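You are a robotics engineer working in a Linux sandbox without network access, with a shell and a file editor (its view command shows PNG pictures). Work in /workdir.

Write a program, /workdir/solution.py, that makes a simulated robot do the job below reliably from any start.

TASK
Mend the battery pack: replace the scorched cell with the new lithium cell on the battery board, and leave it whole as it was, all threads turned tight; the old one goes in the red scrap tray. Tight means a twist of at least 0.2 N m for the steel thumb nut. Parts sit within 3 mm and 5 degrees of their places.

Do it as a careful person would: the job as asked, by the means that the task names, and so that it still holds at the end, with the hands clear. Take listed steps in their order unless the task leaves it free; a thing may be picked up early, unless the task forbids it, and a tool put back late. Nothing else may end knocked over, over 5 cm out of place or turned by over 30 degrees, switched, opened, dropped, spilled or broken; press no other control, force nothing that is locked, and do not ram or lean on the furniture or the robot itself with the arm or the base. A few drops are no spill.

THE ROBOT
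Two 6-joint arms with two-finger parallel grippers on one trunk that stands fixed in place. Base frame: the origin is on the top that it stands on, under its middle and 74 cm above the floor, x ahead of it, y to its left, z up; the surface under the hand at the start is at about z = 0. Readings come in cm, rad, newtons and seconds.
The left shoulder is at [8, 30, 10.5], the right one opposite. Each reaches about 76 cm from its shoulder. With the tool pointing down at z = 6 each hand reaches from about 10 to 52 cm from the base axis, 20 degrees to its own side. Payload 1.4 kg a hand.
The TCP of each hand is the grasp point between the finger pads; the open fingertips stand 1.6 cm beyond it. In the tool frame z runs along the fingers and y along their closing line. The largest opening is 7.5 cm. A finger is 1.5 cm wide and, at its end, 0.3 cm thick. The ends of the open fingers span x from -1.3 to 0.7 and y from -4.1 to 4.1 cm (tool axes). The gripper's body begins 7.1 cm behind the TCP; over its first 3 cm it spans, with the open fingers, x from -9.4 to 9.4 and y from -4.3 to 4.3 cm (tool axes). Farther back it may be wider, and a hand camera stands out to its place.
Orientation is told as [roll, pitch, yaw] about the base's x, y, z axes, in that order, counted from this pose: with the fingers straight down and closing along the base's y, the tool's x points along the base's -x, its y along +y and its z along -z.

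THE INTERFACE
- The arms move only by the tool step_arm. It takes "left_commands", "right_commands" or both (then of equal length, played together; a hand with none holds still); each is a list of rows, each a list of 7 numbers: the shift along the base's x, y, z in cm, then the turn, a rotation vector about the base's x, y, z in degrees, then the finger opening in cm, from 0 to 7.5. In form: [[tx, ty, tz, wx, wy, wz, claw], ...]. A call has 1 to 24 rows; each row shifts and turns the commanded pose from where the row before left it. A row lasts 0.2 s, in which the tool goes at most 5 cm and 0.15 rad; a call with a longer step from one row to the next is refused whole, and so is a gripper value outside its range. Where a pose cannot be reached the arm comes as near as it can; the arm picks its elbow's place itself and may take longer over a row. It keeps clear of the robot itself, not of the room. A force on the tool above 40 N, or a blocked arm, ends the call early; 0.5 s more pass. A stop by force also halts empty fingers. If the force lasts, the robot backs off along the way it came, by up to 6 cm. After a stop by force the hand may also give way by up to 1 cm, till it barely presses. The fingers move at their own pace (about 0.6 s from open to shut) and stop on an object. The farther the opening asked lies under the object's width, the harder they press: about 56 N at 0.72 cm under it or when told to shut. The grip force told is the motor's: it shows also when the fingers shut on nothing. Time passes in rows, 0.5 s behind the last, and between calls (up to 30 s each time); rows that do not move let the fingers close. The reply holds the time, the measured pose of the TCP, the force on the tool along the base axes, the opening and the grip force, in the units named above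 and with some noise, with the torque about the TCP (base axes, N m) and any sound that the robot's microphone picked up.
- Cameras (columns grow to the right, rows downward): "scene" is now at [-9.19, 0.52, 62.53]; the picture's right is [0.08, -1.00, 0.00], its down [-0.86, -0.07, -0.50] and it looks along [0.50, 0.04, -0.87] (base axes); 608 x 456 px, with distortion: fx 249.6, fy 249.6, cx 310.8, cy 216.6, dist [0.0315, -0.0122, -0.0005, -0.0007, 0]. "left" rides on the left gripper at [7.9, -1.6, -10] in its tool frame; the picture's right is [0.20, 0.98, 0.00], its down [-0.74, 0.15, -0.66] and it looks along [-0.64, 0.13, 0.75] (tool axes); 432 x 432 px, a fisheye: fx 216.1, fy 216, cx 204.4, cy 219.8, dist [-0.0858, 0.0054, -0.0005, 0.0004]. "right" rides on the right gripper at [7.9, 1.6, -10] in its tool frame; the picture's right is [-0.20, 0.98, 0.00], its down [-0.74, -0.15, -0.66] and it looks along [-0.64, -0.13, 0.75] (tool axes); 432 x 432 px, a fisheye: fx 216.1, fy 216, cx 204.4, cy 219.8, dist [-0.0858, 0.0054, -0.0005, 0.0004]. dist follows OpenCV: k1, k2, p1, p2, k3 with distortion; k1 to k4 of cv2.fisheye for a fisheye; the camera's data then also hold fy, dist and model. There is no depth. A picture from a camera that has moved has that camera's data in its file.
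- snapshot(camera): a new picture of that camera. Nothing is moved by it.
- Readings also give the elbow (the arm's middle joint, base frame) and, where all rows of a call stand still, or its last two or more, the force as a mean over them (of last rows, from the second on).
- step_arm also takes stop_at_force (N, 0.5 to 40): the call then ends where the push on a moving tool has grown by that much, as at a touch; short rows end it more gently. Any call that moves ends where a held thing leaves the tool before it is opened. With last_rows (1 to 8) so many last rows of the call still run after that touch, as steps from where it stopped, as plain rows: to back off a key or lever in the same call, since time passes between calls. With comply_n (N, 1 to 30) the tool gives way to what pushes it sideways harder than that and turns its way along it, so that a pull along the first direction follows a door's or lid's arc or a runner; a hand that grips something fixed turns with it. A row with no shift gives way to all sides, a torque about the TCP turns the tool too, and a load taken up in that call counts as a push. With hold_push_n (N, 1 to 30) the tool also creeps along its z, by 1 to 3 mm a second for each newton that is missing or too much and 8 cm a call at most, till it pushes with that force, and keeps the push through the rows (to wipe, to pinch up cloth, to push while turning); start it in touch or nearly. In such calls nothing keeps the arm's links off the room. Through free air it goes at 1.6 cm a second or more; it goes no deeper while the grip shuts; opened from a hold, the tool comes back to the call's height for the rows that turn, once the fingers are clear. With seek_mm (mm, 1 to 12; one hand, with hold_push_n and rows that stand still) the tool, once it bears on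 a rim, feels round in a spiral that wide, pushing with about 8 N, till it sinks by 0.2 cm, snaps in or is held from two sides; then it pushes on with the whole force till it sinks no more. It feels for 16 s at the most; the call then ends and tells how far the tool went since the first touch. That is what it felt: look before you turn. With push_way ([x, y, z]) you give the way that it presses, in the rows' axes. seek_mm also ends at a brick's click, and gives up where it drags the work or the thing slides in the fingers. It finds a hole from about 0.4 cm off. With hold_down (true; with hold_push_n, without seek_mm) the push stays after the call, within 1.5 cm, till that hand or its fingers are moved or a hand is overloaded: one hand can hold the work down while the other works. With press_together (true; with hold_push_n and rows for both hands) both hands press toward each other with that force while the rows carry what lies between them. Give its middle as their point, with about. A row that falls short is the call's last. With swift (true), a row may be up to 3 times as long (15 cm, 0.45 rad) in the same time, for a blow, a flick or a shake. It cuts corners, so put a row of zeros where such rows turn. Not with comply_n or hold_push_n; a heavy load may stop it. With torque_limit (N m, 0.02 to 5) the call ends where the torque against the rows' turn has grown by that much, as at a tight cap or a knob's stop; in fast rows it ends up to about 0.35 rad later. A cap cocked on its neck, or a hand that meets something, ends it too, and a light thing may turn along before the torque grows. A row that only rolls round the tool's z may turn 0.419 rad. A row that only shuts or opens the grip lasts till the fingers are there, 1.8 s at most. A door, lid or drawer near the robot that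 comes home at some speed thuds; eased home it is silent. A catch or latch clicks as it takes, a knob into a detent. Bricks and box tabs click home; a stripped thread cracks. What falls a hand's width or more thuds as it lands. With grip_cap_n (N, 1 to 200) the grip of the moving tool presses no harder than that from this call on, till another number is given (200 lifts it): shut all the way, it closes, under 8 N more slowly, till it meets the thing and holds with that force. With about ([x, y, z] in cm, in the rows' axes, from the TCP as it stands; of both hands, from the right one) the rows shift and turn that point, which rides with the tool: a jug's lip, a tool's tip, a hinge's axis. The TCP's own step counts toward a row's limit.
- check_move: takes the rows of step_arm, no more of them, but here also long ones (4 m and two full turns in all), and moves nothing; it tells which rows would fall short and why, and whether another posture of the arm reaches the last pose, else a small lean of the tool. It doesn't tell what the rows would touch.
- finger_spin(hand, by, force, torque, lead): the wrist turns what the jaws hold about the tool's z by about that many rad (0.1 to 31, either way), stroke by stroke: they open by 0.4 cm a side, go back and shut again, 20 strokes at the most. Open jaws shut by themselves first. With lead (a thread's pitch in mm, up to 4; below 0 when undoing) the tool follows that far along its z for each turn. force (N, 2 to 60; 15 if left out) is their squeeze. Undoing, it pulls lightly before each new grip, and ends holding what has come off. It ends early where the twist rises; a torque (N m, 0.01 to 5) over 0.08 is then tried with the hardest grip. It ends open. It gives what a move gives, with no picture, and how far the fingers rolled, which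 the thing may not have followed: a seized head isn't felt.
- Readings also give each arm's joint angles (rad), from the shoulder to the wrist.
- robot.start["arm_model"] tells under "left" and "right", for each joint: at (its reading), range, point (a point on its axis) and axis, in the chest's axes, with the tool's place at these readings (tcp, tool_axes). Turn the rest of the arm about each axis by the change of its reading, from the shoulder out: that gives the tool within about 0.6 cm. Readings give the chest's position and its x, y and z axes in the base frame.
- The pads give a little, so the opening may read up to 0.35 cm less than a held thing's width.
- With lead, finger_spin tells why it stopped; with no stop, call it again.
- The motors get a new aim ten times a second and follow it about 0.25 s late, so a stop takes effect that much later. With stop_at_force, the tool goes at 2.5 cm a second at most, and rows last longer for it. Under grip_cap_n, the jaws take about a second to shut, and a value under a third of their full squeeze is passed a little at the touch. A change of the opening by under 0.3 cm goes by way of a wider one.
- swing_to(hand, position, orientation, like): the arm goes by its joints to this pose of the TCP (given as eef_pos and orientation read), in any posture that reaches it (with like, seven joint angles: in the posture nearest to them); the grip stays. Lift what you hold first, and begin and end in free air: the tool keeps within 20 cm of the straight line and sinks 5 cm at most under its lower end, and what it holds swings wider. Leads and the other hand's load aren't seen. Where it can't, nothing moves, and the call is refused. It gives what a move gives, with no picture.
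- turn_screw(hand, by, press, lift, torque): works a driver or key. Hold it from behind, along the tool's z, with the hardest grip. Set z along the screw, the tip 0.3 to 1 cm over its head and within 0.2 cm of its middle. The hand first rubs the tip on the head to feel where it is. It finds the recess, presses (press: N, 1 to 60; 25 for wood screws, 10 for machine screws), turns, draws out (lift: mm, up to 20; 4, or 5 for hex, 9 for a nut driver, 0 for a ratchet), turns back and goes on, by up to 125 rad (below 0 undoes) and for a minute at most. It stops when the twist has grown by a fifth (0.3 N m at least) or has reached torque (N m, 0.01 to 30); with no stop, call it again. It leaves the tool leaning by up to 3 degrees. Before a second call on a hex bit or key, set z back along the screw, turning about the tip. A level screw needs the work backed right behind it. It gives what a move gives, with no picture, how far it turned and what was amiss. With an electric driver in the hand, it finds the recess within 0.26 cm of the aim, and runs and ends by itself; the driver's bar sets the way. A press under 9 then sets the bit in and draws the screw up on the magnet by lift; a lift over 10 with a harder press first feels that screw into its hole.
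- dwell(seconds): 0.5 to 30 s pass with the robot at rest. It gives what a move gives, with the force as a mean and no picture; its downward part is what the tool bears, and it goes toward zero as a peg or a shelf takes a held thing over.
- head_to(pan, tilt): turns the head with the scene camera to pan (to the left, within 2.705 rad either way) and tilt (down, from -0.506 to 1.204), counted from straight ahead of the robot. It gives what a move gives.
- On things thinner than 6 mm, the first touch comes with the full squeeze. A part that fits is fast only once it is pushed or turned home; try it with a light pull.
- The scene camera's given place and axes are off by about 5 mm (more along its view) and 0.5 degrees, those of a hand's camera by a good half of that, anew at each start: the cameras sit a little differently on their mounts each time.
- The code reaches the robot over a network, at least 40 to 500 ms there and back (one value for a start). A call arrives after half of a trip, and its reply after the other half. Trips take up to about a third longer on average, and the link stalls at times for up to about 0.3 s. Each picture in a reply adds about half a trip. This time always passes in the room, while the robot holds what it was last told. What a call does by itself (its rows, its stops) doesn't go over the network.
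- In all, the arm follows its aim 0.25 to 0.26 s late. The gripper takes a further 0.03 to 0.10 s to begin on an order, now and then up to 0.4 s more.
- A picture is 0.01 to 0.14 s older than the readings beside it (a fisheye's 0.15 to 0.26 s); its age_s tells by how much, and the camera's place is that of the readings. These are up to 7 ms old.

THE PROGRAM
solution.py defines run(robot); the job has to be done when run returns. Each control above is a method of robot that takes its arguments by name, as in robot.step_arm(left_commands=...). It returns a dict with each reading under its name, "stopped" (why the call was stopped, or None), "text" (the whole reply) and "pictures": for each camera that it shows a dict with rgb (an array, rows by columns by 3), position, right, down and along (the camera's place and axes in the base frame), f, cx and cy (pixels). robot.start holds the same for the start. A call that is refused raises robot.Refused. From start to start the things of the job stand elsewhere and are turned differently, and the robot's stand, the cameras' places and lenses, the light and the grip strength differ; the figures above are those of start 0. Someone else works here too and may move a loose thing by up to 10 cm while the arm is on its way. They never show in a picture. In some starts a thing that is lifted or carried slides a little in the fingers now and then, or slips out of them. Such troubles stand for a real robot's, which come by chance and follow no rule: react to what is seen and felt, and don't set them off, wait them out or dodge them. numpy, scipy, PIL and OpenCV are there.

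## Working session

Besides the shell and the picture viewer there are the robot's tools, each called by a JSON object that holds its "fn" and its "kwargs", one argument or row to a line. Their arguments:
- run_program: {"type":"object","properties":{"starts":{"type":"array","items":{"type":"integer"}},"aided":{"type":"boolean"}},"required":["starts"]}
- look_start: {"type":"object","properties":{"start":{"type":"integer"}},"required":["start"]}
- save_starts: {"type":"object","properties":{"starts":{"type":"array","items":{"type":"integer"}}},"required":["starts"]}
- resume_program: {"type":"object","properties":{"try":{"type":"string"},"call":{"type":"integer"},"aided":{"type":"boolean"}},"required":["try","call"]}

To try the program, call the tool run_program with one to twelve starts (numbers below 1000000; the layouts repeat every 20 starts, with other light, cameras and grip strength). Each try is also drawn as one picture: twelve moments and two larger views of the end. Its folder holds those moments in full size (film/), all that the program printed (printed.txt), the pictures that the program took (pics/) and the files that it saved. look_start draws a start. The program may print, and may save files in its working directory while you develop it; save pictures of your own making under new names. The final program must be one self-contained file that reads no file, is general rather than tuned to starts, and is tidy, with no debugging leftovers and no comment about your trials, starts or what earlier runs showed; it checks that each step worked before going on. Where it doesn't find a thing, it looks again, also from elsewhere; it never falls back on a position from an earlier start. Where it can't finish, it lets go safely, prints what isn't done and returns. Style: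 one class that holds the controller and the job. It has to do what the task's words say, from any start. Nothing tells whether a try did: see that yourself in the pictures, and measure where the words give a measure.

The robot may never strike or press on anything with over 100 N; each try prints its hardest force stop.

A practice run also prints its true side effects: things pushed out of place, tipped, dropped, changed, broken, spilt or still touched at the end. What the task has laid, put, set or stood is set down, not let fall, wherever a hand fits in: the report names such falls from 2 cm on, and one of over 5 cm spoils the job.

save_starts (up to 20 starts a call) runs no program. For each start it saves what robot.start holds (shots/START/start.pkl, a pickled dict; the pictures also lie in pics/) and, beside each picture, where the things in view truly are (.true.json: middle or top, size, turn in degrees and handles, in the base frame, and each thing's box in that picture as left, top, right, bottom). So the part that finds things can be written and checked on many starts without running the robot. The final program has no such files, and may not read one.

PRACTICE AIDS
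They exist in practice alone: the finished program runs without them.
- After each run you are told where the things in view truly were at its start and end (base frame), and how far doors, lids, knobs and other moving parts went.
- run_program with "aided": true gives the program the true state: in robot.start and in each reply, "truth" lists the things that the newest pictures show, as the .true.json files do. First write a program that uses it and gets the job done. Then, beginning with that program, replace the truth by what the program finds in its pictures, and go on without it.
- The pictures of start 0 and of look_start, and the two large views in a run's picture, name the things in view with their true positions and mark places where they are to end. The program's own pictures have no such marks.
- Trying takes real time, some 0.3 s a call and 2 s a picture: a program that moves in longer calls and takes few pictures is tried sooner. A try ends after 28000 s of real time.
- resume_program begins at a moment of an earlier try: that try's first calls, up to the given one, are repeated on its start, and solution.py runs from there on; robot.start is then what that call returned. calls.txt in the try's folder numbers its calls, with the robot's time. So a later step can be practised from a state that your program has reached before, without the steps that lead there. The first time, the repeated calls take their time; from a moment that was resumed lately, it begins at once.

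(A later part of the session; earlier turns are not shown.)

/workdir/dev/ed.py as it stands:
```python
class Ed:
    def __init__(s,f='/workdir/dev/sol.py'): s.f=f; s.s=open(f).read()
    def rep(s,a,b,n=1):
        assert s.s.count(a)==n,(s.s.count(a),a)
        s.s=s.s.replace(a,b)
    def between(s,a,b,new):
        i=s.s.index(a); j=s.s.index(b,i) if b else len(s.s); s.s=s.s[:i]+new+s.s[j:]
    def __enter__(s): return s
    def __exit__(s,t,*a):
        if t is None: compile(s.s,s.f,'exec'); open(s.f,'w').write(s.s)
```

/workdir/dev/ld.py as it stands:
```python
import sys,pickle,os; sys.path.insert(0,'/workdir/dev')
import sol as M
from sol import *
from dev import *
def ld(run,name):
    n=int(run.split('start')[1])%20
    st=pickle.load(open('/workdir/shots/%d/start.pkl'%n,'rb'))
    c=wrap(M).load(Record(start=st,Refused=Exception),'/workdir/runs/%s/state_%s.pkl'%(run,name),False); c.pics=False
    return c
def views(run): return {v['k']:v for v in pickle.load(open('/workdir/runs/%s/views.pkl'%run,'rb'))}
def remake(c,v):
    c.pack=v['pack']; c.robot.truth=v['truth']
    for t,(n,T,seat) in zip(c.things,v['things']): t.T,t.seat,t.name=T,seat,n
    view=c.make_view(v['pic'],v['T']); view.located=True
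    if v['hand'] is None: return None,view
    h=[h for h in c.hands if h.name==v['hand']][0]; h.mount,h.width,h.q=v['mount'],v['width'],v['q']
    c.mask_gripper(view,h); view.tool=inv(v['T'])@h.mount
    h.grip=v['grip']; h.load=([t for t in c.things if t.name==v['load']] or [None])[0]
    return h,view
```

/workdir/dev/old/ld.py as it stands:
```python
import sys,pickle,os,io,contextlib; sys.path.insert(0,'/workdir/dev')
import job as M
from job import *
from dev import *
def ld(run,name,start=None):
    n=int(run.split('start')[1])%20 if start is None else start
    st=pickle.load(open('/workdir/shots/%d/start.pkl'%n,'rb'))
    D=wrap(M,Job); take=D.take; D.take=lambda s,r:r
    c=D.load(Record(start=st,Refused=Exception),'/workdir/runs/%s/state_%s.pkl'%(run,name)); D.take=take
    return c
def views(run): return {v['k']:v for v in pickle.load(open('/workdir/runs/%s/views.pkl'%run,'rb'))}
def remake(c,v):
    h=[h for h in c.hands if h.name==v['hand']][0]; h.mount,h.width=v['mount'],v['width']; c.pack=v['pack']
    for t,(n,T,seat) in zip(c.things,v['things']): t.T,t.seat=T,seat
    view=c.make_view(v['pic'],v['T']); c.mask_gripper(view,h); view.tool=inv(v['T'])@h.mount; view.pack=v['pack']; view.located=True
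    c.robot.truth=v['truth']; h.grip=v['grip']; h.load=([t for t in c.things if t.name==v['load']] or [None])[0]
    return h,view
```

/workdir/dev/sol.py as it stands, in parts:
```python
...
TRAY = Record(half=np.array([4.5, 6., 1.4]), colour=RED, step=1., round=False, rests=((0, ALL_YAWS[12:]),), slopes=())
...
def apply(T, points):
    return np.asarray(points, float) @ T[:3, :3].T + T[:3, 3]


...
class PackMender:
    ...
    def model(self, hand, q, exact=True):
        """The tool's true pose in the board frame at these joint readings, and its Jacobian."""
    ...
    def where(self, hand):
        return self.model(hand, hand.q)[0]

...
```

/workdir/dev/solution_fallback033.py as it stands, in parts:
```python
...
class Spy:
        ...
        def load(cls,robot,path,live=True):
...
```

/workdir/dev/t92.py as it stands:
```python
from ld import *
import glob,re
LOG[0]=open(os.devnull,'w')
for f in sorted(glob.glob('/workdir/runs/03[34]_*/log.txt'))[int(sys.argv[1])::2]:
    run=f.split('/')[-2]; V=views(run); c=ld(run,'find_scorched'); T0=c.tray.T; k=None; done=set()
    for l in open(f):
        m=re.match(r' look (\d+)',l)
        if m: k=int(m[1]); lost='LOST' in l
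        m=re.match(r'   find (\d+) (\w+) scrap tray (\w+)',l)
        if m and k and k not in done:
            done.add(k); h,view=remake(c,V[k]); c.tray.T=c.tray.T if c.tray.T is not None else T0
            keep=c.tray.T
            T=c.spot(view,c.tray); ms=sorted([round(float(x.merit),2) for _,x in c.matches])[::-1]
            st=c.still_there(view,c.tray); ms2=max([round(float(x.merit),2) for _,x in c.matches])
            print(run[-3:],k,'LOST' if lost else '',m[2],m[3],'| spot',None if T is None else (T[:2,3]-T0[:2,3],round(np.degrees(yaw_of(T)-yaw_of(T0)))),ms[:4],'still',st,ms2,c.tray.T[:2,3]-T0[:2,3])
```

```bash
cd /workdir/dev; python3 - <<'P'
from ld import *
run='033_start116'; V=views(run); c=ld(run,'find_scorched')
mv=pickle.load(open('/workdir/runs/%s/moves.pkl'%run,'rb'))
v=V[66]; h,view=remake(c,v); c2=ld(run,'scrap'); h2=[x for x in c2.hands if x.name==h.name][0]
print('tray',c.tray.T[:3,3])
for m in mv:
    if v['n']<m['n']<V[70]['n'] and m['hand']==h.name:
        for q in m['aims'][:9]:
            print(m['n'],apply(c2.model(h2,q-m['sag'])[0]@v['grip'],[0,0,-3.25]))
P
cat > e38.py <<'P'
from ed import Ed
with Ed() as e:
    e.rep("""        if kind is TRAY:    # it narrows toward its foot
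            rows[0][:, :2] *= 1 - .035 * (half - rows[0][:, 2:3])
""","""        if kind is TRAY:    # it narrows toward its foot, where a label covers the middle of a long side
            rows[0][:, :2] *= 1 - .035 * (half - rows[0][:, 2:3])
            rows[0] = rows[0][(rows[0][:, 2] > 0) | (abs(rows[0][:, 0]) < 4) | (abs(rows[0][:, 1]) > 3.2)]
""")
    e.rep("""A load stays low, so that it cannot fall far.\"\"\"
        start = self.where(hand)
        if hand.load is None:
""","""A load stays low, so that it cannot fall far.\"\"\"
        start = self.where(hand)
        if hand.load is None or any(thing.T is None for thing in self.things):    # a lost thing may be anywhere
""")
P
python3 e38.py; python3 t92.py 0 > o0.txt & python3 t92.py 1 > o1.txt; wait; cat o0.txt o1.txt | sed 's/array//g'
```

```text
tray [ 0.86 23.78  2.4 ]
287 [ 1.09 23.59  5.91]
287 [ 1.54 22.2   5.09]
287 [ 1.81 21.03  4.09]
287 [ 2.51 18.51  4.03]
287 [ 3.21 16.05  3.97]
287 [ 3.69 13.82  3.96]
287 [ 4.39 11.4   3.99]
287 [4.55 8.63 3.97]
287 [5.14 6.34 4.  ]
112 65  spot False | spot None [0.51, 0.44, 0.38, 0.33] still True 0.87 [-0.19  0.  ]
114 65  spot False | spot None [0.49, 0.45, 0.35, 0.35] still True 0.9 [-0.03  0.24]
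116 66  spot False | spot (([-0.04, -0.  ]), -1) [0.78, 0.51, 0.33, 0.3] still True 0.9 [-0.04 -0.  ]
116 70  examine False | spot (([ 0.43, -2.36]), -1) [0.79, 0.28, 0.26, 0.24] still False 0.26 [0. 0.]
116 74  examine False | spot (([ 0.5 , -2.31]), -1) [0.75, 0.37, 0.32, 0.23] still False 0.32 [0. 0.]
116 77  spot False | spot None [] still True 0.0 [0. 0.]
116 79  spot False | spot None [] still True 0.0 [0. 0.]
116 81  spot False | spot None [] still True 0.11 [0. 0.]
116 83  spot False | spot None [0.0] still True 0.0 [0. 0.]
116 85  spot False | spot (([ 0.49, -2.22]), -1) [0.88, 0.5, 0.41, 0.23] still False 0.24 [0. 0.]
116 87  spot True | spot (([ 0.78, -2.52]), -1) [0.94, 0.58, 0.44, 0.37] still False 0.53 [0. 0.]
116 89  examine False | spot (([ 0.49, -2.6 ]), -1) [0.82, 0.34, 0.32, 0.27] still False 0.34 [0. 0.]
116 92  examine False | spot (([ 0.43, -2.61]), -1) [0.84, 0.43, 0.27, 0.24] still False 0.43 [0. 0.]
116 95  examine True | spot (([ 0.42, -2.65]), -1) [0.88, 0.42, 0.31, 0.29] still False 0.33 [0. 0.]
116 97  spot False | spot (([ 0.53, -2.9 ]), -2) [0.73, 0.5, 0.31, 0.3] still True 0.77 [ 0.53 -2.9 ]
118 67  spot False | spot (([-0.34,  0.3 ]), 1) [0.64, 0.38, 0.31, 0.29] still True 0.67 [-0.34  0.3 ]
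120 65  spot False | spot (([0.11, 0.28]), 0) [0.82, 0.27, 0.27, 0.24] still True 0.83 [0.11 0.28]
122 66  spot False | spot (([-0.21,  0.25]), 0) [0.66, 0.33, 0.3, 0.28] still True 0.66 [-0.21  0.25]
124 65  spot False | spot (([0.13, 0.33]), 1) [0.78, 0.38, 0.31, 0.27] still True 0.78 [0.13 0.33]
126 68  spot False | spot (([-0.03,  0.3 ]), 0) [0.81, 0.3, 0.27, 0.26] still True 0.82 [-0.03  0.3 ]
128 67  spot True | spot (([-0.01,  0.26]), 0) [0.9, 0.5, 0.4, 0.25] still True 0.9 [-0.01  0.26]
130 68  spot False | spot (([-0.04,  0.33]), 0) [0.83, 0.37, 0.32, 0.28] still True 0.83 [-0.04  0.33]
132 68  spot False | spot (([-0.05,  0.28]), 0) [0.82, 0.48, 0.39, 0.3] still True 0.84 [-0.05  0.28]
134 66  spot False | spot None [0.5, 0.44, 0.35, 0.34] still True 0.86 [0.01 0.27]
113 65  spot False | spot None [0.57, 0.5, 0.4, 0.33] still True 0.89 [-0.01  0.25]
115 88  spot False | spot (([0.64, 0.21]), 0) [0.84, 0.63, 0.34, 0.34] still True 0.84 [0.64 0.21]
117 65  spot False | spot None [0.51, 0.47, 0.42, 0.41] still True 0.88 [-0.08  0.15]
119 65  spot False | spot None [0.51, 0.4, 0.32, 0.28] still True 0.88 [-0.06  0.16]
121 70  spot False | spot (([-0.01,  0.27]), 0) [0.76, 0.33, 0.27, 0.26] still True 0.76 [-0.01  0.27]
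123 66  spot False | spot (([-0.06,  0.02]), 1) [0.82, 0.55, 0.37, 0.31] still True 0.85 [-0.06  0.02]
125 65  spot False | spot (([-0.02,  0.28]), 0) [0.83, 0.49, 0.39, 0.3] still True 0.85 [-0.02  0.28]
127 67  spot False | spot (([-0.05,  0.3 ]), 0) [0.76, 0.38, 0.33, 0.28] still True 0.78 [-0.05  0.3 ]
129 78  spot False | spot (([0.02, 0.27]), -1) [0.71, 0.31, 0.29, 0.27] still True 0.71 [0.02 0.27]
131 66  spot False | spot (([0.16, 0.01]), 1) [0.63, 0.47, 0.47, 0.28] still True 0.72 [0.16 0.01]
133 66  spot False | spot (([-0.02,  0.25]), 0) [0.81, 0.49, 0.38, 0.34] still True 0.81 [-0.02  0.25]
135 66  spot False | spot (([-0.11,  0.27]), 1) [0.66, 0.35, 0.33, 0.28] still True 0.67 [-0.11  0.27]
```

```bash
cd /workdir; python3 - <<'P'
import cv2,numpy as np,glob
ims=[]
for n in (403,405,409,412,416,418,431,443,554,556,558,560,561,562,563,564,565,566,567,568,569,570):
    f=glob.glob('runs/035_start136/pics/%03d_*.png'%n)
    if not f or len(ims)>=12: continue
    im=cv2.imread(f[0])[::-1,::-1][130:400,120:320]
    im=cv2.resize((255*(im/255.)**.7).astype(np.uint8),None,fx=2,fy=2,interpolation=cv2.INTER_CUBIC); cv2.putText(im,str(n),(3,16),0,.6,(0,255,255),1); ims.append(im)
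while len(ims)%4: ims.append(ims[0]*0)
cv2.imwrite('v/m.png',np.vstack([np.hstack(ims[i:i+4]) for i in range(0,len(ims),4)]))
P
grep -h -A14 "STEP insert_contactbar" runs/033_start116/log.txt | cut -c1-220; for f in runs/03[34]_*/log.txt; do awk '/STEP insert_contactbar/{p=1} /STATE insert_contactbar/{p=0} p' $f | grep "above" | tail -1 | cut -c1-70; done
```

```text
STEP insert_contactbar # 365 t 592.8
PICK contact bar right lean 0.25 side 0.00 yaw 90 claw 5.0 [-7.46 11.78  1.58] tilt [-0.  0.] yaw -0.1
 look 121 r 235 0.81 163/218  d 0.13 off [ 0.13 -0.1   0.05] [-0.1  0.2  0.1] pack [-0.08  0.03] 1.4 TCP [-7.3  10.99 14.42] tilt [  0.2 -14.2] yaw 89.9 w 5.01 # 370 t 596.6
   find 122 still_there contact bar True [(168, 0.71), (163, 0.69), (72, 0.37), (67, 0.34), (36, 0.22), (30, 0.17)] [-7.45 11.66  1.63] tilt [0. 0.] yaw 0.1 
 look 123 r 139 0.79 110/148  d 0.22 off [-0.02 -0.14  0.02] [-0.  0.  0.] pack [-0.02  0.06] 1.8 TCP [-7.32 11.04  4.91] tilt [  0.2 -14. ] yaw 89.7 w 5.01 # 372 t 599.2
   find 124 still_there contact bar True [(190, 0.81), (190, 0.81), (22, 0.14), (17, 0.11), (14, 0.08), (24, 0.19)] [-7.47 11.71  1.59] tilt [-0.  0.] yaw -0.1 
   trim [-0.06 -0.07 -0.03] -> [-0.06 -0.07 -0.03  0.  ] in 0
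 look 125 r 118 0.82 91/117  d 0.22 off [ 0.01  0.01 -0.04] [ 0.1 -0.1 -0. ] pack [-0.02  0.06] 1.9 TCP [-7.38 11.18  2.9 ] tilt [ -0.  -14.3] yaw 90.0 w 2.55 # 375 t 603.0
 look 126 r 150 0.79 110/149  d 0.22 off [ 0.02  0.08 -0.08] [ 0.2 -0.2  0. ] pack [-0.03  0.04] 1.8 TCP [-7.25 11.43  5.69] tilt [  0.4 -13.5] yaw 90.0 w 2.55 # 378 t 606.4
   hold 127 contact bar True [(154, 0.82), (152, 0.81), (135, 0.73)] d [0. 0. 0.] [0. 0. 0.] [-7.27 11.93  4.37] tilt [0.4 0.8] yaw -0.1 
 look 128 r 195 0.98 115/119  d 0.17 off [0.05 0.06 0.04] [-0.   0.2  0.1] pack [-0.15  0.02] 1.4 TCP [-0.11 -0.46 14.2 ] tilt [  0.9 -13.8] yaw 91.8 w 2.55 # 381 t 609.9
   hold 129 contact bar True [(141, 0.75), (141, 0.76), (131, 0.7)] d [0. 0. 0.] [0. 0. 0.] [-0.15  0.05 12.89] tilt [0.5 0.5] yaw 1.7 
 look 130 r 192 0.97 117/122  d 0.18 off [0.   0.06 0.06] [-0.   0.2  0.2] pack [-0.13  0.06] 1.4 TCP [-0.04 -0.51 12.66] tilt [  0.6 -14.1] yaw 91.6 w 2.55 # 383 t 612.0
   hold 131 contact bar True [(150, 0.8), (145, 0.78), (138, 0.74)] d [0. 0. 0.] [0. 0. 0.] [-0.07  0.01 11.34] tilt [0.2 0.2] yaw 1.6 
   trim [-0.06  0.06  0.06] -> [-0.02 -0.03  0.04 -0.01] in 1
   above 0.06 xy [0.02 0.02] F [0.  0.2 9.4] # 360
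   above -0.07 xy [-0.08  0.14] F [ 1.4 -0.3  9.7] # 364
   above -0.01 xy [ 0.01 -0.03] F [-0.4 -0.4  9.5] # 348
   above 0.13 xy [-0.09 -0.06] F [0.2 0.3 8.9] # 387
   above 0.02 xy [-0.03  0.07] F [0.5 0.1 9.5] # 356
   above -0.05 xy [ 0.05 -0.03] F [-0.8 -0.4  9.4] # 355
   above 0.05 xy [-0.13  0.05] F [ 0.9 -0.7 10.1] # 353
   above -0.03 xy [-0.02 -0.01] F [0.3 0.1 8.7] # 358
   above 0.02 xy [ 0.  -0.1] F [0.9 0.4 8.2] # 431
   above -0.07 xy [-0.03 -0.02] F [ 0.  -0.6 10.7] # 356
   above 0.01 xy [-0.05  0.03] F [-1.4 -0.1  7.4] # 368
   above -0.01 xy [0.01 0.  ] F [-0.3  0.3  9.1] # 351
   above 0.05 xy [-0.01 -0.09] F [-0.5  0.4 11.1] # 389
   above 0.0 xy [0.  0.1] F [0.4 0.2 8.5] # 377
   above 0.08 xy [-0.05 -0.04] F [0.  0.  8.4] # 373
   above 0.02 xy [-0.04 -0.06] F [-0.1 -0.1  9.3] # 388
   above -0.09 xy [ 0.03 -0.03] F [ 0.7 -1.3  9.7] # 384
   above -0.03 xy [-0.03  0.09] F [0.5 0.6 9. ] # 339
   above -0.01 xy [ 0.05 -0.17] F [0.5 1.1 8.2] # 360
   above -0.04 xy [ 0.02 -0.17] F [-1.4 -0.7  6.9] # 384
   above 0.0 xy [ 0.01 -0.13] F [-0.5  0.7  8.9] # 367
   above 0.03 xy [-0.03 -0.  ] F [-0.4 -0.6  7.5] # 365
   above -0.07 xy [-0.13 -0.05] F [ 0.5 -0.9 10.8] # 371
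```

View /workdir/v/m.png

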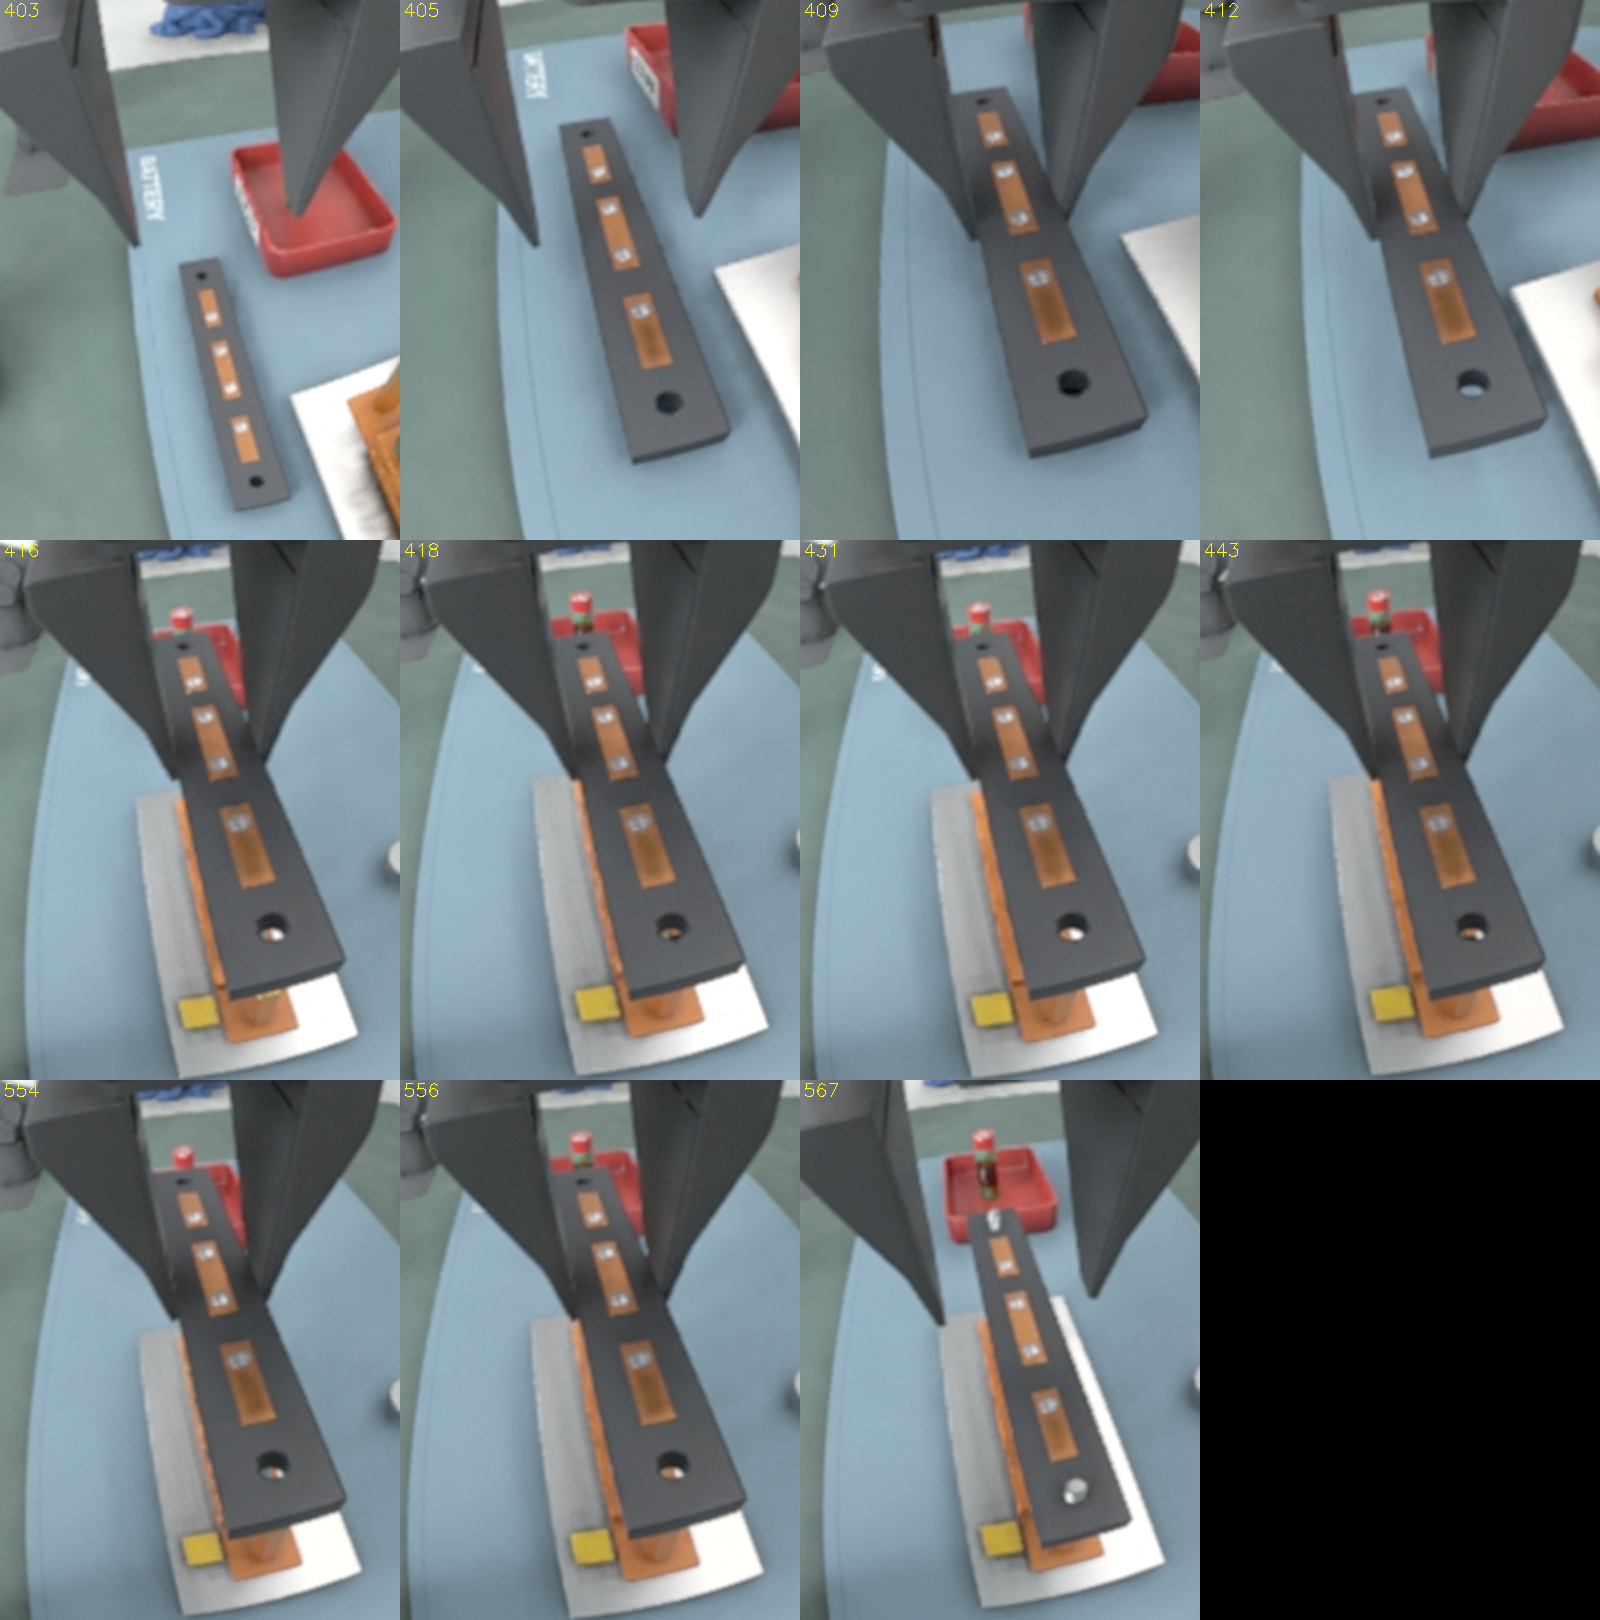

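```bash
cd /workdir; cd dev; awk 'length>120' sol.py; python3 unused.py sol.py; wc -l sol.py; diff sol_035.py sol.py; cmp sol_035.py ../solution.py && echo same; ls ../runs | tail -15
```

```text
unused run
unused __init__
unused var make_view self
unused var find_edges self
unused var finger_outline self
unused var mask_gripper self
unused var blue_score self
unused var read_pose self
unused var chain self
unused var rests self
unused var disc_likeness self
unused var bulk self
unused var placings self
unused var grasp_at self
unused var spin_pose self
unused var twist self
['pose', 'project', '__init__', 'pack_outline', 'finger_outline', 'make_hand']
1882 sol.py
259c259
<         if kind is TRAY:    # it narrows toward its foot
---
>         if kind is TRAY:    # it narrows toward its foot, where a label covers the middle of a long side
260a261
>             rows[0] = rows[0][(rows[0][:, 2] > 0) | (abs(rows[0][:, 0]) < 4) | (abs(rows[0][:, 1]) > 3.2)]
472c473
<         doubt[loose], good[found] = np.sqrt(np.diag(inv(H))), abs(e) < .8
---
>         doubt[loose], good[found] = np.sqrt(np.diag(inv(H))), abs(e) < reaches[-1] * 8 / 15
991c992,993
<         fits = [self.fit_thing([view], thing, T, spread, [*np.ceil(size * np.array(reaches)), 1.5])
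---
>         last = max(1.5, .35 * size * (thing.kind is TRAY))          # the tray's shape is known only roughly
>         fits = [self.fit_thing([view], thing, T, spread, [*np.ceil(size * np.array(reaches)).clip(last), last])
1176c1178
<         if hand.load is None:
---
>         if hand.load is None or any(thing.T is None for thing in self.things):    # a lost thing may be anywhere
same
034_start133
034_start134
034_start135
035_start1004
035_start136
035_start137
035_start138
035_start139
035_start140
035_start141
035_start142
035_start143
035_start2009
035_start3015
035_start4011
```

```bash
cd /workdir; cp dev/sol.py dev/sol_036.py; cp dev/sol.py solution.py; python3 -c "import ast;ast.parse(open('solution.py').read())"; sed -n 1,420p solution.py
```

```text
"""Mends a battery pack: nuts and contact bar off, scorched cell into the tray, new cell in, bar and nuts back on.

The known shapes of the board and the parts are fitted to the edges in the pictures. That tells where the things
are and, as the arms' own readings are off, where each hand truly is. Every step is checked by sight or by feel,
and begun anew if a thing has slipped or was moved.
"""
from itertools import islice, product
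from types import SimpleNamespace as Record

import cv2
import numpy as np
from numpy.linalg import inv, norm
from scipy.spatial.transform import Rotation
from scipy.special import expit

# Lengths are in cm. The board frame has its origin on the desk under the middle of the pack,
# x away from the robot and y along the row of cells. A pose is a 4 x 4 matrix.
MAT_TOP = 1.0
MAT = ((-12, -36, 0), (18, 36, MAT_TOP))
PLATE = ((-4.2, -9.5, 1), (4.2, 9.5, 1.55))
BASE = ((-1.56, -8, 1.6), (1.56, 8, 2.15))
SOCKETS = ((-1.5, -5.1, 2.2), (1.5, 5.1, 3.4))
PLUG = ((-3.35, -6.77, 1.55), (-1.85, -5.23, 2.4))
STAND = ((-2.63, -26.62, 1), (.63, -17.38, 2.6))
RESTS = (((6.5, -16, 1), (11.5, -15, 2)), ((6.5, -25, 1), (11.5, -24, 2)))
LEAFLET = [((x, -26, 0), (44, 28, z)) for x, z in ((23, 3), (24.5, 8), (27, 15), (30.5, 27))]    # it leans back
SEARCH = ((-20, 23), (-44, 44))
POST_Y, POST_TOP, STUD_TOP = 6.8, 8.7, 10.5
SLOT_Y, SLOT_FLOOR, SLOT_RIM = (3.6, 1.2, -1.2, -3.6), 2.2, 3.4
POSTS = [((-.5, y - .5, 2.4), (.5, y + .5, POST_TOP)) for y in (POST_Y, -POST_Y)]
STUDS = [((-.3, y - .3, POST_TOP), (.3, y + .3, STUD_TOP)) for y in (POST_Y, -POST_Y)]
BAR_TOP, THREAD_TURNS, THREAD_PITCH = 9.7, 6, .1
STRIPS = [((-.41, a, .5), (.41, b, .56)) for a, b in ((-5.65, -2.98), (-1.81, 1.81), (2.98, 5.65))]    # on the bar
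NUB, BAND = .15, 1.85    # a cell's plus button, and where its red band begins
DISC, HUB = .9, .85      # the thickness of a nut's knurled disc, and the radius of the hub beneath it
TRAY_FLOOR = 1.4
MEETING = (27, 0, 25)    # where the hands pass a thing, in the base frame
CLEAR = 12.5    # what moves across the board stays above this height

# Outline of one finger in the tool frame, with y counted from its pad.
FINGER_TIP = 1.65
FINGER_OUTER = ((.58, .385, 1.29), (.66, .755, -1.18), (.71, 1.627, -3.41))
FINGER_INNER = ((-1.2, .1, 1.29), (-2.13, .1, .09), (-3.09, .1, -1.41), (-4.41, .1, -3.41))
TOOL_DOWN = np.diag([-1., 1., -1.])
JOINTS = [0, 1, 3, 4, 5, 6]
TIP = np.array([-.2, 0, FINGER_TIP])
PAD = TIP - [0, 0, .6]
PLAY = np.array([.006, .016, .016, .012, .010, .010])    # joint lag from friction, rad
LEVER = np.array([33., 30., 33., 19., 17., 8.])          # tool travel for a joint's rad
STIFFNESS = np.array([80., 80., 80., 10., 10., 10.])     # N m for a joint's rad
STRETCHED = .7                                           # with the elbow bent less, a fast move makes the arm swing
SPIN_LEAN = np.radians(9.3)                              # at this lean the wrist stands over the fingertips
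STROKE, NUT_CLAW = 3.4, 4.4
WIDE, NARROW = 2.4, 1.3                                  # how much wider than a thing the fingers open
PASSING = 3.                                             # a cell lifted this far can pass between its neighbours
ALL_YAWS = np.arange(-np.pi, np.pi, np.pi / 12)
ACROSS = np.array([-np.pi / 2, np.pi / 2])               # yaws at which the fingers close across the row of cells
AROUND = [(0, 0), (0, 0), (0, 1), (0, -1), (1, 0), (-1, 0), (0, 2), (0, -2), (1, 1), (-1, -1), (1, -1), (-1, 1)]
TWIST = .38                                              # N m at the wrist for a tight nut, friction included
HOLD_DOWN = 9                                            # N that keep the pack from turning along with a nut

# Colour classes; a negative one stands for all other colours.
ANY, BLUE, ORANGE, YELLOW, DARK, RED, GREEN, WRAP, CHARRED, MOTTLED, STEEL = range(11)

# Kinds of things: half sizes, the colour class inside their edges and the step of a search for them; the leans and
# the depth of the fingers on them, and how far they may turn in the grip. One that is round about z has rims (radius,
# z), a waist where it is gripped when it has toppled, and tilts at which it can be set down. A cell's z points to plus.
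NUT = Record(half=np.array([1.3, 1.3, .7]), colour=ANY, step=.35, leans=(SPIN_LEAN,), depth=1.15, skew=.07,
             round=True, rims=((1.3, .7), (1.3, .7 - DISC), (HUB, -.7)), waist=.25, tilts=(0, 1.85, np.pi),
             rests=((np.pi, [0]), (np.pi / 2, ALL_YAWS[::2])), slopes=())
CELL = Record(half=np.array([.9, .9, 3.25]), colour=WRAP, step=.5, leans=(.4, .25, .1), depth=2., skew=.25,
              round=True, rims=((.9, 3.25), (.9, -3.25)), waist=1.6, tilts=(0, np.pi / 2),
              rests=((np.pi / 2, ALL_YAWS),), slopes=(-.7, -.35, .35, .7))
BAR = Record(half=np.array([1.3, 8.2, .5]), colour=ANY, step=.5, leans=(.25, .1), depth=.75, skew=.25, round=False,
             rests=[(roll, np.arange(0, np.pi, .13)) for roll in np.arange(4) * np.pi / 2],
             slopes=(-.55, -.35, -.15, .15, .35, .55))
TRAY = Record(half=np.array([4.5, 6., 1.4]), colour=RED, step=1., round=False, rests=((0, ALL_YAWS[12:]),), slopes=())
TRAY_PARTS = (((-4.5, -6, -1.4), (4.5, 6, -1)), ((-4.5, -6, -1), (-4, 6, 1.4)), ((4, -6, -1), (4.5, 6, 1.4)),
              ((-4, -6, -1), (4, -5.5, 1.4)), ((-4, 5.5, -1), (4, 6, 1.4)))
SPARE_LEANS = (-.1, -.3, .45, .65, -.55)    # for things that lie close to others
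RIGHTING_LEANS = (-.6, .72)                 # the gripper's body comes near the floor at these


def pose(R=None, p=(0, 0, 0)):
    T = np.eye(4)
    if R is not None:
        T[:3, :3] = R[:3, :3]
    T[:3, 3] = p
    return T


def shift(x=0., y=0., z=0.):
    return pose(p=(x, y, z))


def turn(v):
    return cv2.Rodrigues(np.array(v, float))[0]


def rotvec(R):
    return Rotation.from_matrix(R[:3, :3]).as_rotvec()


def apply(T, points):
    return np.asarray(points, float) @ T[:3, :3].T + T[:3, 3]


def spread_over(poses, points):
    return np.einsum('nij,kj->nki', poses[:, :3, :3], points) + poses[:, None, :3, 3]


def unit(v):
    return v / (norm(v, axis=-1, keepdims=True) + 1e-12)


def gap(A, B):
    """The shift and the turn that lead from pose B to pose A."""
    return np.r_[A[:3, 3] - B[:3, 3], rotvec(A[:3, :3] @ B[:3, :3].T)]


def moved(T, step):
    return pose(turn(step[3:]) @ T[:3, :3], T[:3, 3] + step[:3])


def nudge(x, pivot=(0, 0, 0)):
    """A small shift x[:3] and a turn x[3:6] about the pivot."""
    R = turn(x[3:6])
    return pose(R, np.add(x[:3], pivot) - R @ pivot)


def spin(yaw):
    return pose(turn([0, 0, yaw]))


def tilted(angle):
    return pose(turn([0, angle, 0]))


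def lattice(*axes):
    return np.stack(np.meshgrid(*axes, indexing='ij'), -1).reshape(-1, len(axes)).astype(float)


def tool_pose(p, yaw=0., lean=0.):
    """Fingers down at p, turned by yaw and leant about their closing line."""
    return pose(turn([0, 0, yaw]) @ turn([0, -lean, 0]) @ TOOL_DOWN, p)


def camera_pose(pic):
    u, _, vt = np.linalg.svd(np.array([pic['right'], pic['down'], pic['along']]).T)
    return pose(u @ vt, pic['position'])


def project(pic, points):
    x, y, z = np.moveaxis(points, -1, 0)
    k = pic['dist']
    if pic['model'] == 'fisheye':
        r = np.hypot(x, y) + 1e-12
        angle = np.minimum(np.arctan2(r, z), 1.8)
        scale = angle * np.polyval([*k[3::-1], 1], angle ** 2) / r
        u, v = x * scale, y * scale
    else:
        a, b = x / np.maximum(z, 1e-3), y / np.maximum(z, 1e-3)
        r2 = np.minimum(a * a + b * b, 3)
        scale = 1 + r2 * (k[0] + r2 * (k[1] + r2 * k[4]))
        u = a * scale + 2 * k[2] * a * b + k[3] * (r2 + 2 * a * a)
        v = b * scale + 2 * k[3] * a * b + k[2] * (r2 + 2 * b * b)
    return np.stack([pic['f'] * u + pic['cx'], pic['fy'] * v + pic['cy']], -1)


def sample(image, pixels):
    flat = np.clip(pixels, -9, 9999).reshape(-1, 2).astype(np.float32)
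    grid = np.pad(flat, ((0, 256 - len(flat) % 256), (0, 0))).reshape(-1, 256, 2)
    values = cv2.remap(image, grid, None, cv2.INTER_LINEAR).reshape(-1, *image.shape[2:])
    return values[:len(flat)].reshape(pixels.shape[:-1] + image.shape[2:])


# An outline is an array with one row for each point: place, tangent, outward way, colour class.
def line(a, b, outward, colour, step):
    a, b = np.asarray(a, float), np.asarray(b, float)
    n = max(1, int(norm(b - a) / step))
    points = a + (np.arange(n)[:, None] + .5) / n * (b - a)
    return np.hstack([points, np.tile([*unit(b - a), *outward, colour], (n, 1))])


def arc(radius, z, colour, n, middle=0., span=2 * np.pi, y=0.):
    angle = middle + span * ((np.arange(n) + .5) / n - .5)
    c, s, zero = np.cos(angle), np.sin(angle), np.zeros(n)
    return np.stack([radius * c, y + radius * s, zero + z, -s, c, zero, c, s, zero, zero + colour], 1)


def box_outline(box, eye, colour, step):
    """The silhouette of a box from eye or, with no eye, the rim of its top."""
    low, high = np.array(box, float)
    rows = []
    for i, j, k in ((0, 1, 2), (1, 0, 2), (2, 0, 1)):
        for sj, sk in ((-1, -1), (-1, 1), (1, -1), (1, 1)):
            outward = np.zeros(3)
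            outward[j], outward[k] = sj, sk
            a = np.where(outward > 0, high, low)
            b = a.copy()
            a[i], b[i] = low[i] + .15, high[i] - .15
            if eye is None:
                wanted, outward[2] = i != 2 and sk > 0, 0
            else:
                wanted = (sj * (eye[j] - a[j]) > 0) != (sk * (eye[k] - a[k]) > 0)
            if wanted and b[i] > a[i]:
                rows.append(line(a, b, outward, colour, step))
    return np.vstack(rows)


def cylinder_outline(radius, half, eye, colour):
    """The silhouette of a cylinder about z from eye. The colour does not hold for its faces."""
    facing = np.arctan2(eye[1], eye[0])
    side = np.arccos(min(1, radius / (norm(eye[:2]) + 1e-9)))
    rows = []
    for z in (half, -half):
        if eye[2] / z > 1:
            rows.append(arc(radius, z, ANY, 16, facing + np.pi, 2 * (np.pi - side) - .2))
        elif side > .2:
            rows.append(arc(radius, z, colour, 14, facing, 2 * side - .3))
            rows[-1][:, 8] = np.sign(z)
    for angle in (facing - side, facing + side) if side > .2 else ():
        way = np.array([np.cos(angle), np.sin(angle), 0])
        rows.append(line(radius * way - [0, 0, half - .1], radius * way + [0, 0, half - .1], way, colour, .25))
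    return np.vstack(rows)


def nut_outline(eye):
    """The edges of a nut's disc, hub and hole that show to eye."""
    radius, _, half = NUT.half
    facing, rows = np.arctan2(eye[1], eye[0]), []
    for r, low, high in ((radius, half - DISC, half), (HUB, -half, half - DISC)):
        rows += [arc(r, z, ANY, int(22 * r)) for z in (low, high)]
        if norm(eye[:2]) > .4 * norm(eye):
            for angle in facing + np.array([-1, 1]) * np.arccos(r / norm(eye[:2])):
                way = np.array([np.cos(angle), np.sin(angle), 0])
                rows.append(line(r * way + [0, 0, low], r * way + [0, 0, high], way, ANY, .22))
    if abs(eye[2]) > .3 * norm(eye):
        rows.append(arc(.3, half * np.sign(eye[2]), ANY, 10))
    rows = np.vstack(rows)
    rays = rows[:, None, :3] + np.geomspace(.05, 1.8, 7)[:, None] * unit(eye - rows[:, :3])[:, None]
    r, z = norm(rays[..., :2], axis=2) + .01, rays[..., 2]
    return rows[~((abs(z) < half - .002) & (r < np.where(z > half - DISC + .002, radius, HUB))).any(1)]


def outline_of(thing, eye, colour):
    """The edges that a thing shows to eye, both in its own frame."""
    kind, facing = thing.kind, np.arctan2(eye[1], eye[0])
    radius, _, half = kind.half
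    if kind is CELL:
        rows = [carried(shift(z=-NUB / 2), cylinder_outline(radius, half - NUB / 2, eye + [0, 0, NUB / 2], colour))]
        if thing.seat is None and norm(eye[:2]) > 3:
            rows.append(arc(radius, BAND, RED, 20, facing, 2.2))
            rows[-1][:, 6:9] = 0, 0, -1
    elif kind is NUT:
        rows = [nut_outline(eye)]
    else:
        rows = [box_outline((-kind.half, kind.half), eye, colour, .3)]
        if kind is TRAY:    # it narrows toward its foot, where a label covers the middle of a long side
            rows[0][:, :2] *= 1 - .035 * (half - rows[0][:, 2:3])
            rows[0] = rows[0][(rows[0][:, 2] > 0) | (abs(rows[0][:, 0]) < 4) | (abs(rows[0][:, 1]) > 3.2)]
        elif abs(eye[2]) > 2:
            rows += ([box_outline(strip, None, ORANGE, .2) for strip in STRIPS] if eye[2] > 0 else
                     [arc(.35, -half, -DARK, 12, y=y) for y in SLOT_Y])
            rows += [arc(.4, half * np.sign(eye[2]), ANY, 12, y=y) for y in (POST_Y, -POST_Y) if thing.seat is None]
    return np.vstack(rows)


def marks_of(thing, rest, eye):
    """Groups of points on and around a thing, each with the colour class that it should show. A cell faces along x."""
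    kind = thing.kind
    x, _, z = kind.half
    if kind is CELL:
        parts = ([((-2, -.5, 1), GREEN)] if thing.colour == WRAP else
                 [((-2.7, 1.3), MOTTLED), ((-1.2, -.5, .2), CHARRED)])
        return [*[(lattice([.8], [-.4, .4], heights), colour) for heights, colour in parts],
                (lattice([.8], [-.4, .4], [2.2, 2.7]), RED), (lattice([0], [-1.6, 1.6], [-2, 0, 1.3]), -parts[0][1])]
    if kind is NUT and lies(kind, rest):    # its faces mirror the mat; the top of its rim shines
        return [(arc(x, z, ANY, 5, np.arctan2(*rest[2, 1::-1]), 1.8)[:, :3], STEEL) for z in (.05, .45)]
    if kind is NUT:
        return [(arc(.9, kind.waist, ANY, 8)[:, :3], STEEL)]
    around = box_outline((-kind.half - [1, 1, 0], kind.half + [1, 1, -z]), None, ANY, 2.5)[:, :3]
    if kind is BAR:
        side = np.sign(apply(inv(rest), eye)[2])    # copper strips show on its top, and none beneath
        middle = lattice([0], np.linspace(-4.8, 4.8, 3 if side > 0 else 5), [side * z])
        return [(lattice([-.85, .85], np.linspace(-7.6, 7.6, 7), [side * z]), DARK), (around, -DARK),
                (lattice([0], SLOT_Y, [side * z]), -DARK), (middle, side * ORANGE)]
    return [(box_outline((.9 * -kind.half, .9 * kind.half), None, ANY, 2.5)[:, :3], RED), (around, -WRAP)]


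def carried(T, outline):
    return np.hstack([apply(T, outline[:, :3]), outline[:, 3:6] @ T[:3, :3].T, outline[:, 6:9] @ T[:3, :3].T,
                      outline[:, 9:]])


def hidden(points, eye, box):
    """Which points lie in the box, or behind it as seen from eye."""
    way, ends = eye - points + 1e-9, []
    for margin in (.12, -.04):
        a, b = (np.array(box[0]) - margin - points) / way, (np.array(box[1]) + margin - points) / way
        ends += [np.minimum(a, b).max(-1), np.maximum(a, b).min(-1)]
    near, far, inner_near, inner_far = ends
    return (near < 1) & ((near < far) & (near > 0) | (inner_near < inner_far) & (inner_far > 0))


def hull(width):
    """Points on the gripper in the tool frame."""
    fingers = [lattice(np.linspace(back, .7, 3 - int(back / 1.5)),
                       [-width / 2 - thick, -width / 2, width / 2, width / 2 + thick], [z])
               for z, back, thick in ((FINGER_TIP, -1, .35), (0, -2.2, .6), (-1.5, -3.1, .9), (-3.2, -4.4, 1.7),
                                      (-4.2, -8.5, 2.2), (-5.4, -9.4, 2.7))]
    return np.vstack([*fingers, lattice(np.linspace(-9.4, 1, 8), np.linspace(-4.3, 4.3, 7), [-7.1]),
                      lattice([3.5, 6, 8, 10], [-3, -1, 1, 3], [-7.6])])


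def corners(kind, step=99.):
    return lattice(*[np.linspace(-h, h, 2 + int(2 * h / step)) for h in kind.half])


def height(kind, T):
    """How high the middle of a thing at pose T is over the floor on which it rests."""
    if kind.round:
        return max(np.hypot(*T[2, :2]) * radius - T[2, 2] * z for radius, z in kind.rims)
    return abs(T[2, :3]) @ kind.half


def ground(points):
    """The height of the mat or the desk beneath each point."""
    return MAT_TOP * ((points > MAT[0]) & (points < MAT[1]))[..., :2].all(-1)


def lies(kind, T):
    """Whether a round thing is on its side."""
    return kind.round and abs(T[2, 2]) < .8


def toppled(kind, T):
    return kind.round and T[2, 2] < .8


def squared(kind, T, tool):
    """The pose of a loose thing at T once the fingers have shut on it."""
    axis, closing = T[:3, 2 if kind.round else 0], tool[:3, 1]
    want = axis - axis @ closing * closing if kind.round else axis @ closing * closing
    T = nudge([0, 0, 0, *np.cross(axis, unit(want))], apply(tool, PAD)) @ T
    return shift(*-apply(inv(tool), T[:3, 3])[1] * closing) @ T


def faced(poses, eye):
    """Poses of a round thing, turned about its z till its x points toward eye."""
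    poses, axis = poses.copy(), poses[..., :3, 2]
    side = unit(np.cross(axis, eye - poses[..., :3, 3]))
    poses[..., :3, 0], poses[..., :3, 1] = np.cross(side, axis), side
    return poses


def yaw_of(T):
    """The turn of a pose's y axis about the upright."""
    return np.arctan2(-T[0, 1], T[1, 1])


def tilt_of(T):
    return np.arctan2(norm(T[:2, 2]), T[2, 2])


def wrapped(angle):
    return (angle + np.pi) % (2 * np.pi) - np.pi


class PackMender:
    """Sees, moves and mends. A step that does not work out raises RuntimeError."""

    def __init__(self, robot):
        self.robot = robot
        self.board = None
        self.hands = [self.make_hand(name, side) for name, side in (('left', 1), ('right', -1))]
        self.pack = self.pack_place = np.eye(4)
        self.things = []
        self.bar = self.add('contact bar', BAR, shift(z=BAR_TOP - BAR.half[2]))
        self.nuts = [self.add(f'{side} nut', NUT, shift(0, y, BAR_TOP + NUT.half[2]))
                     for side, y in (('right', -POST_Y), ('left', POST_Y))]
        self.cells = [self.add('cell', CELL, shift(0, y, SLOT_FLOOR + CELL.half[2])) for y in SLOT_Y]
        self.new, self.tray = self.add('new cell', CELL), self.add('scrap tray', TRAY)
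        self.old = None
        self.take(robot.start)

    def add(self, name, kind, seat=None):
        """A thing has a pose T on the board (None while unknown) and, while it sits on the pack, a seat there."""
        thing = Record(name=name, kind=kind, colour=kind.colour, seat=seat, place=seat, T=seat, turns=0.)
        self.things.append(thing)
        return thing

    # ---------------------------------------------------------------- pictures

    def make_view(self, pic, T):
        """Colour maps of a picture, balanced on the mat. T leads from the board to the camera."""
        rgb = pic['rgb'].astype(np.float32)
        log = np.log(cv2.GaussianBlur(rgb, (0, 0), .8) + 6)
        free = np.zeros(rgb.shape[:2], np.float32)
        free[3:-3, 3:-3] = 1
        if pic['model'] == 'fisheye':
            rows, columns = np.indices(free.shape)
            free *= np.hypot(columns - pic['cx'], rows - pic['cy']) < .97 * pic['f']
        grid = project(pic, apply(T, [(x, y, MAT_TOP) for x in range(-10, 17, 2) for y in range(-34, 35, 2)]))
        tones = sample(log, grid)[sample(free, grid) > .9]
        if len(tones) < 10:
            tones = log[free > 0]
        tones = tones[tones[:, 1] >= np.percentile(tones[:, 1], 30)]
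        blueness = tones[:, 2] - tones[:, 0]
        mat = np.median(tones[blueness >= np.median(blueness)], 0)
        r, g, b = np.moveaxis(log - mat, 2, 0)
        blue = expit((.17 - np.hypot(b - r, 1.5 * (b - g))) / .03) * expit((g + .75) / .1)
        red = expit((r - g - .48) / .06) * expit((b - g + .16 + .3 * (r - g)) / .04)
        green = expit((g - r - .2) / .06) * expit((g - b - .13) / .03)
        maps = {BLUE: blue, RED: red, GREEN: green,
                WRAP: np.maximum(red, green), CHARRED: expit((-g - .8) / .1), DARK: expit((-g - .4) / .1),
                MOTTLED: expit((g - b - .27) / .03) * expit((1.05 - r + g) / .08),
                ORANGE: expit((r - b - .85) / .08) * expit((r - g - .48) / .05),
                YELLOW: expit((g - b - .55) / .08) * expit((.45 - r + g) / .05),
                STEEL: expit((.15 - np.hypot(r - g - .2, b - g + .11)) / .025) * expit((g + .85) / .07)}
```

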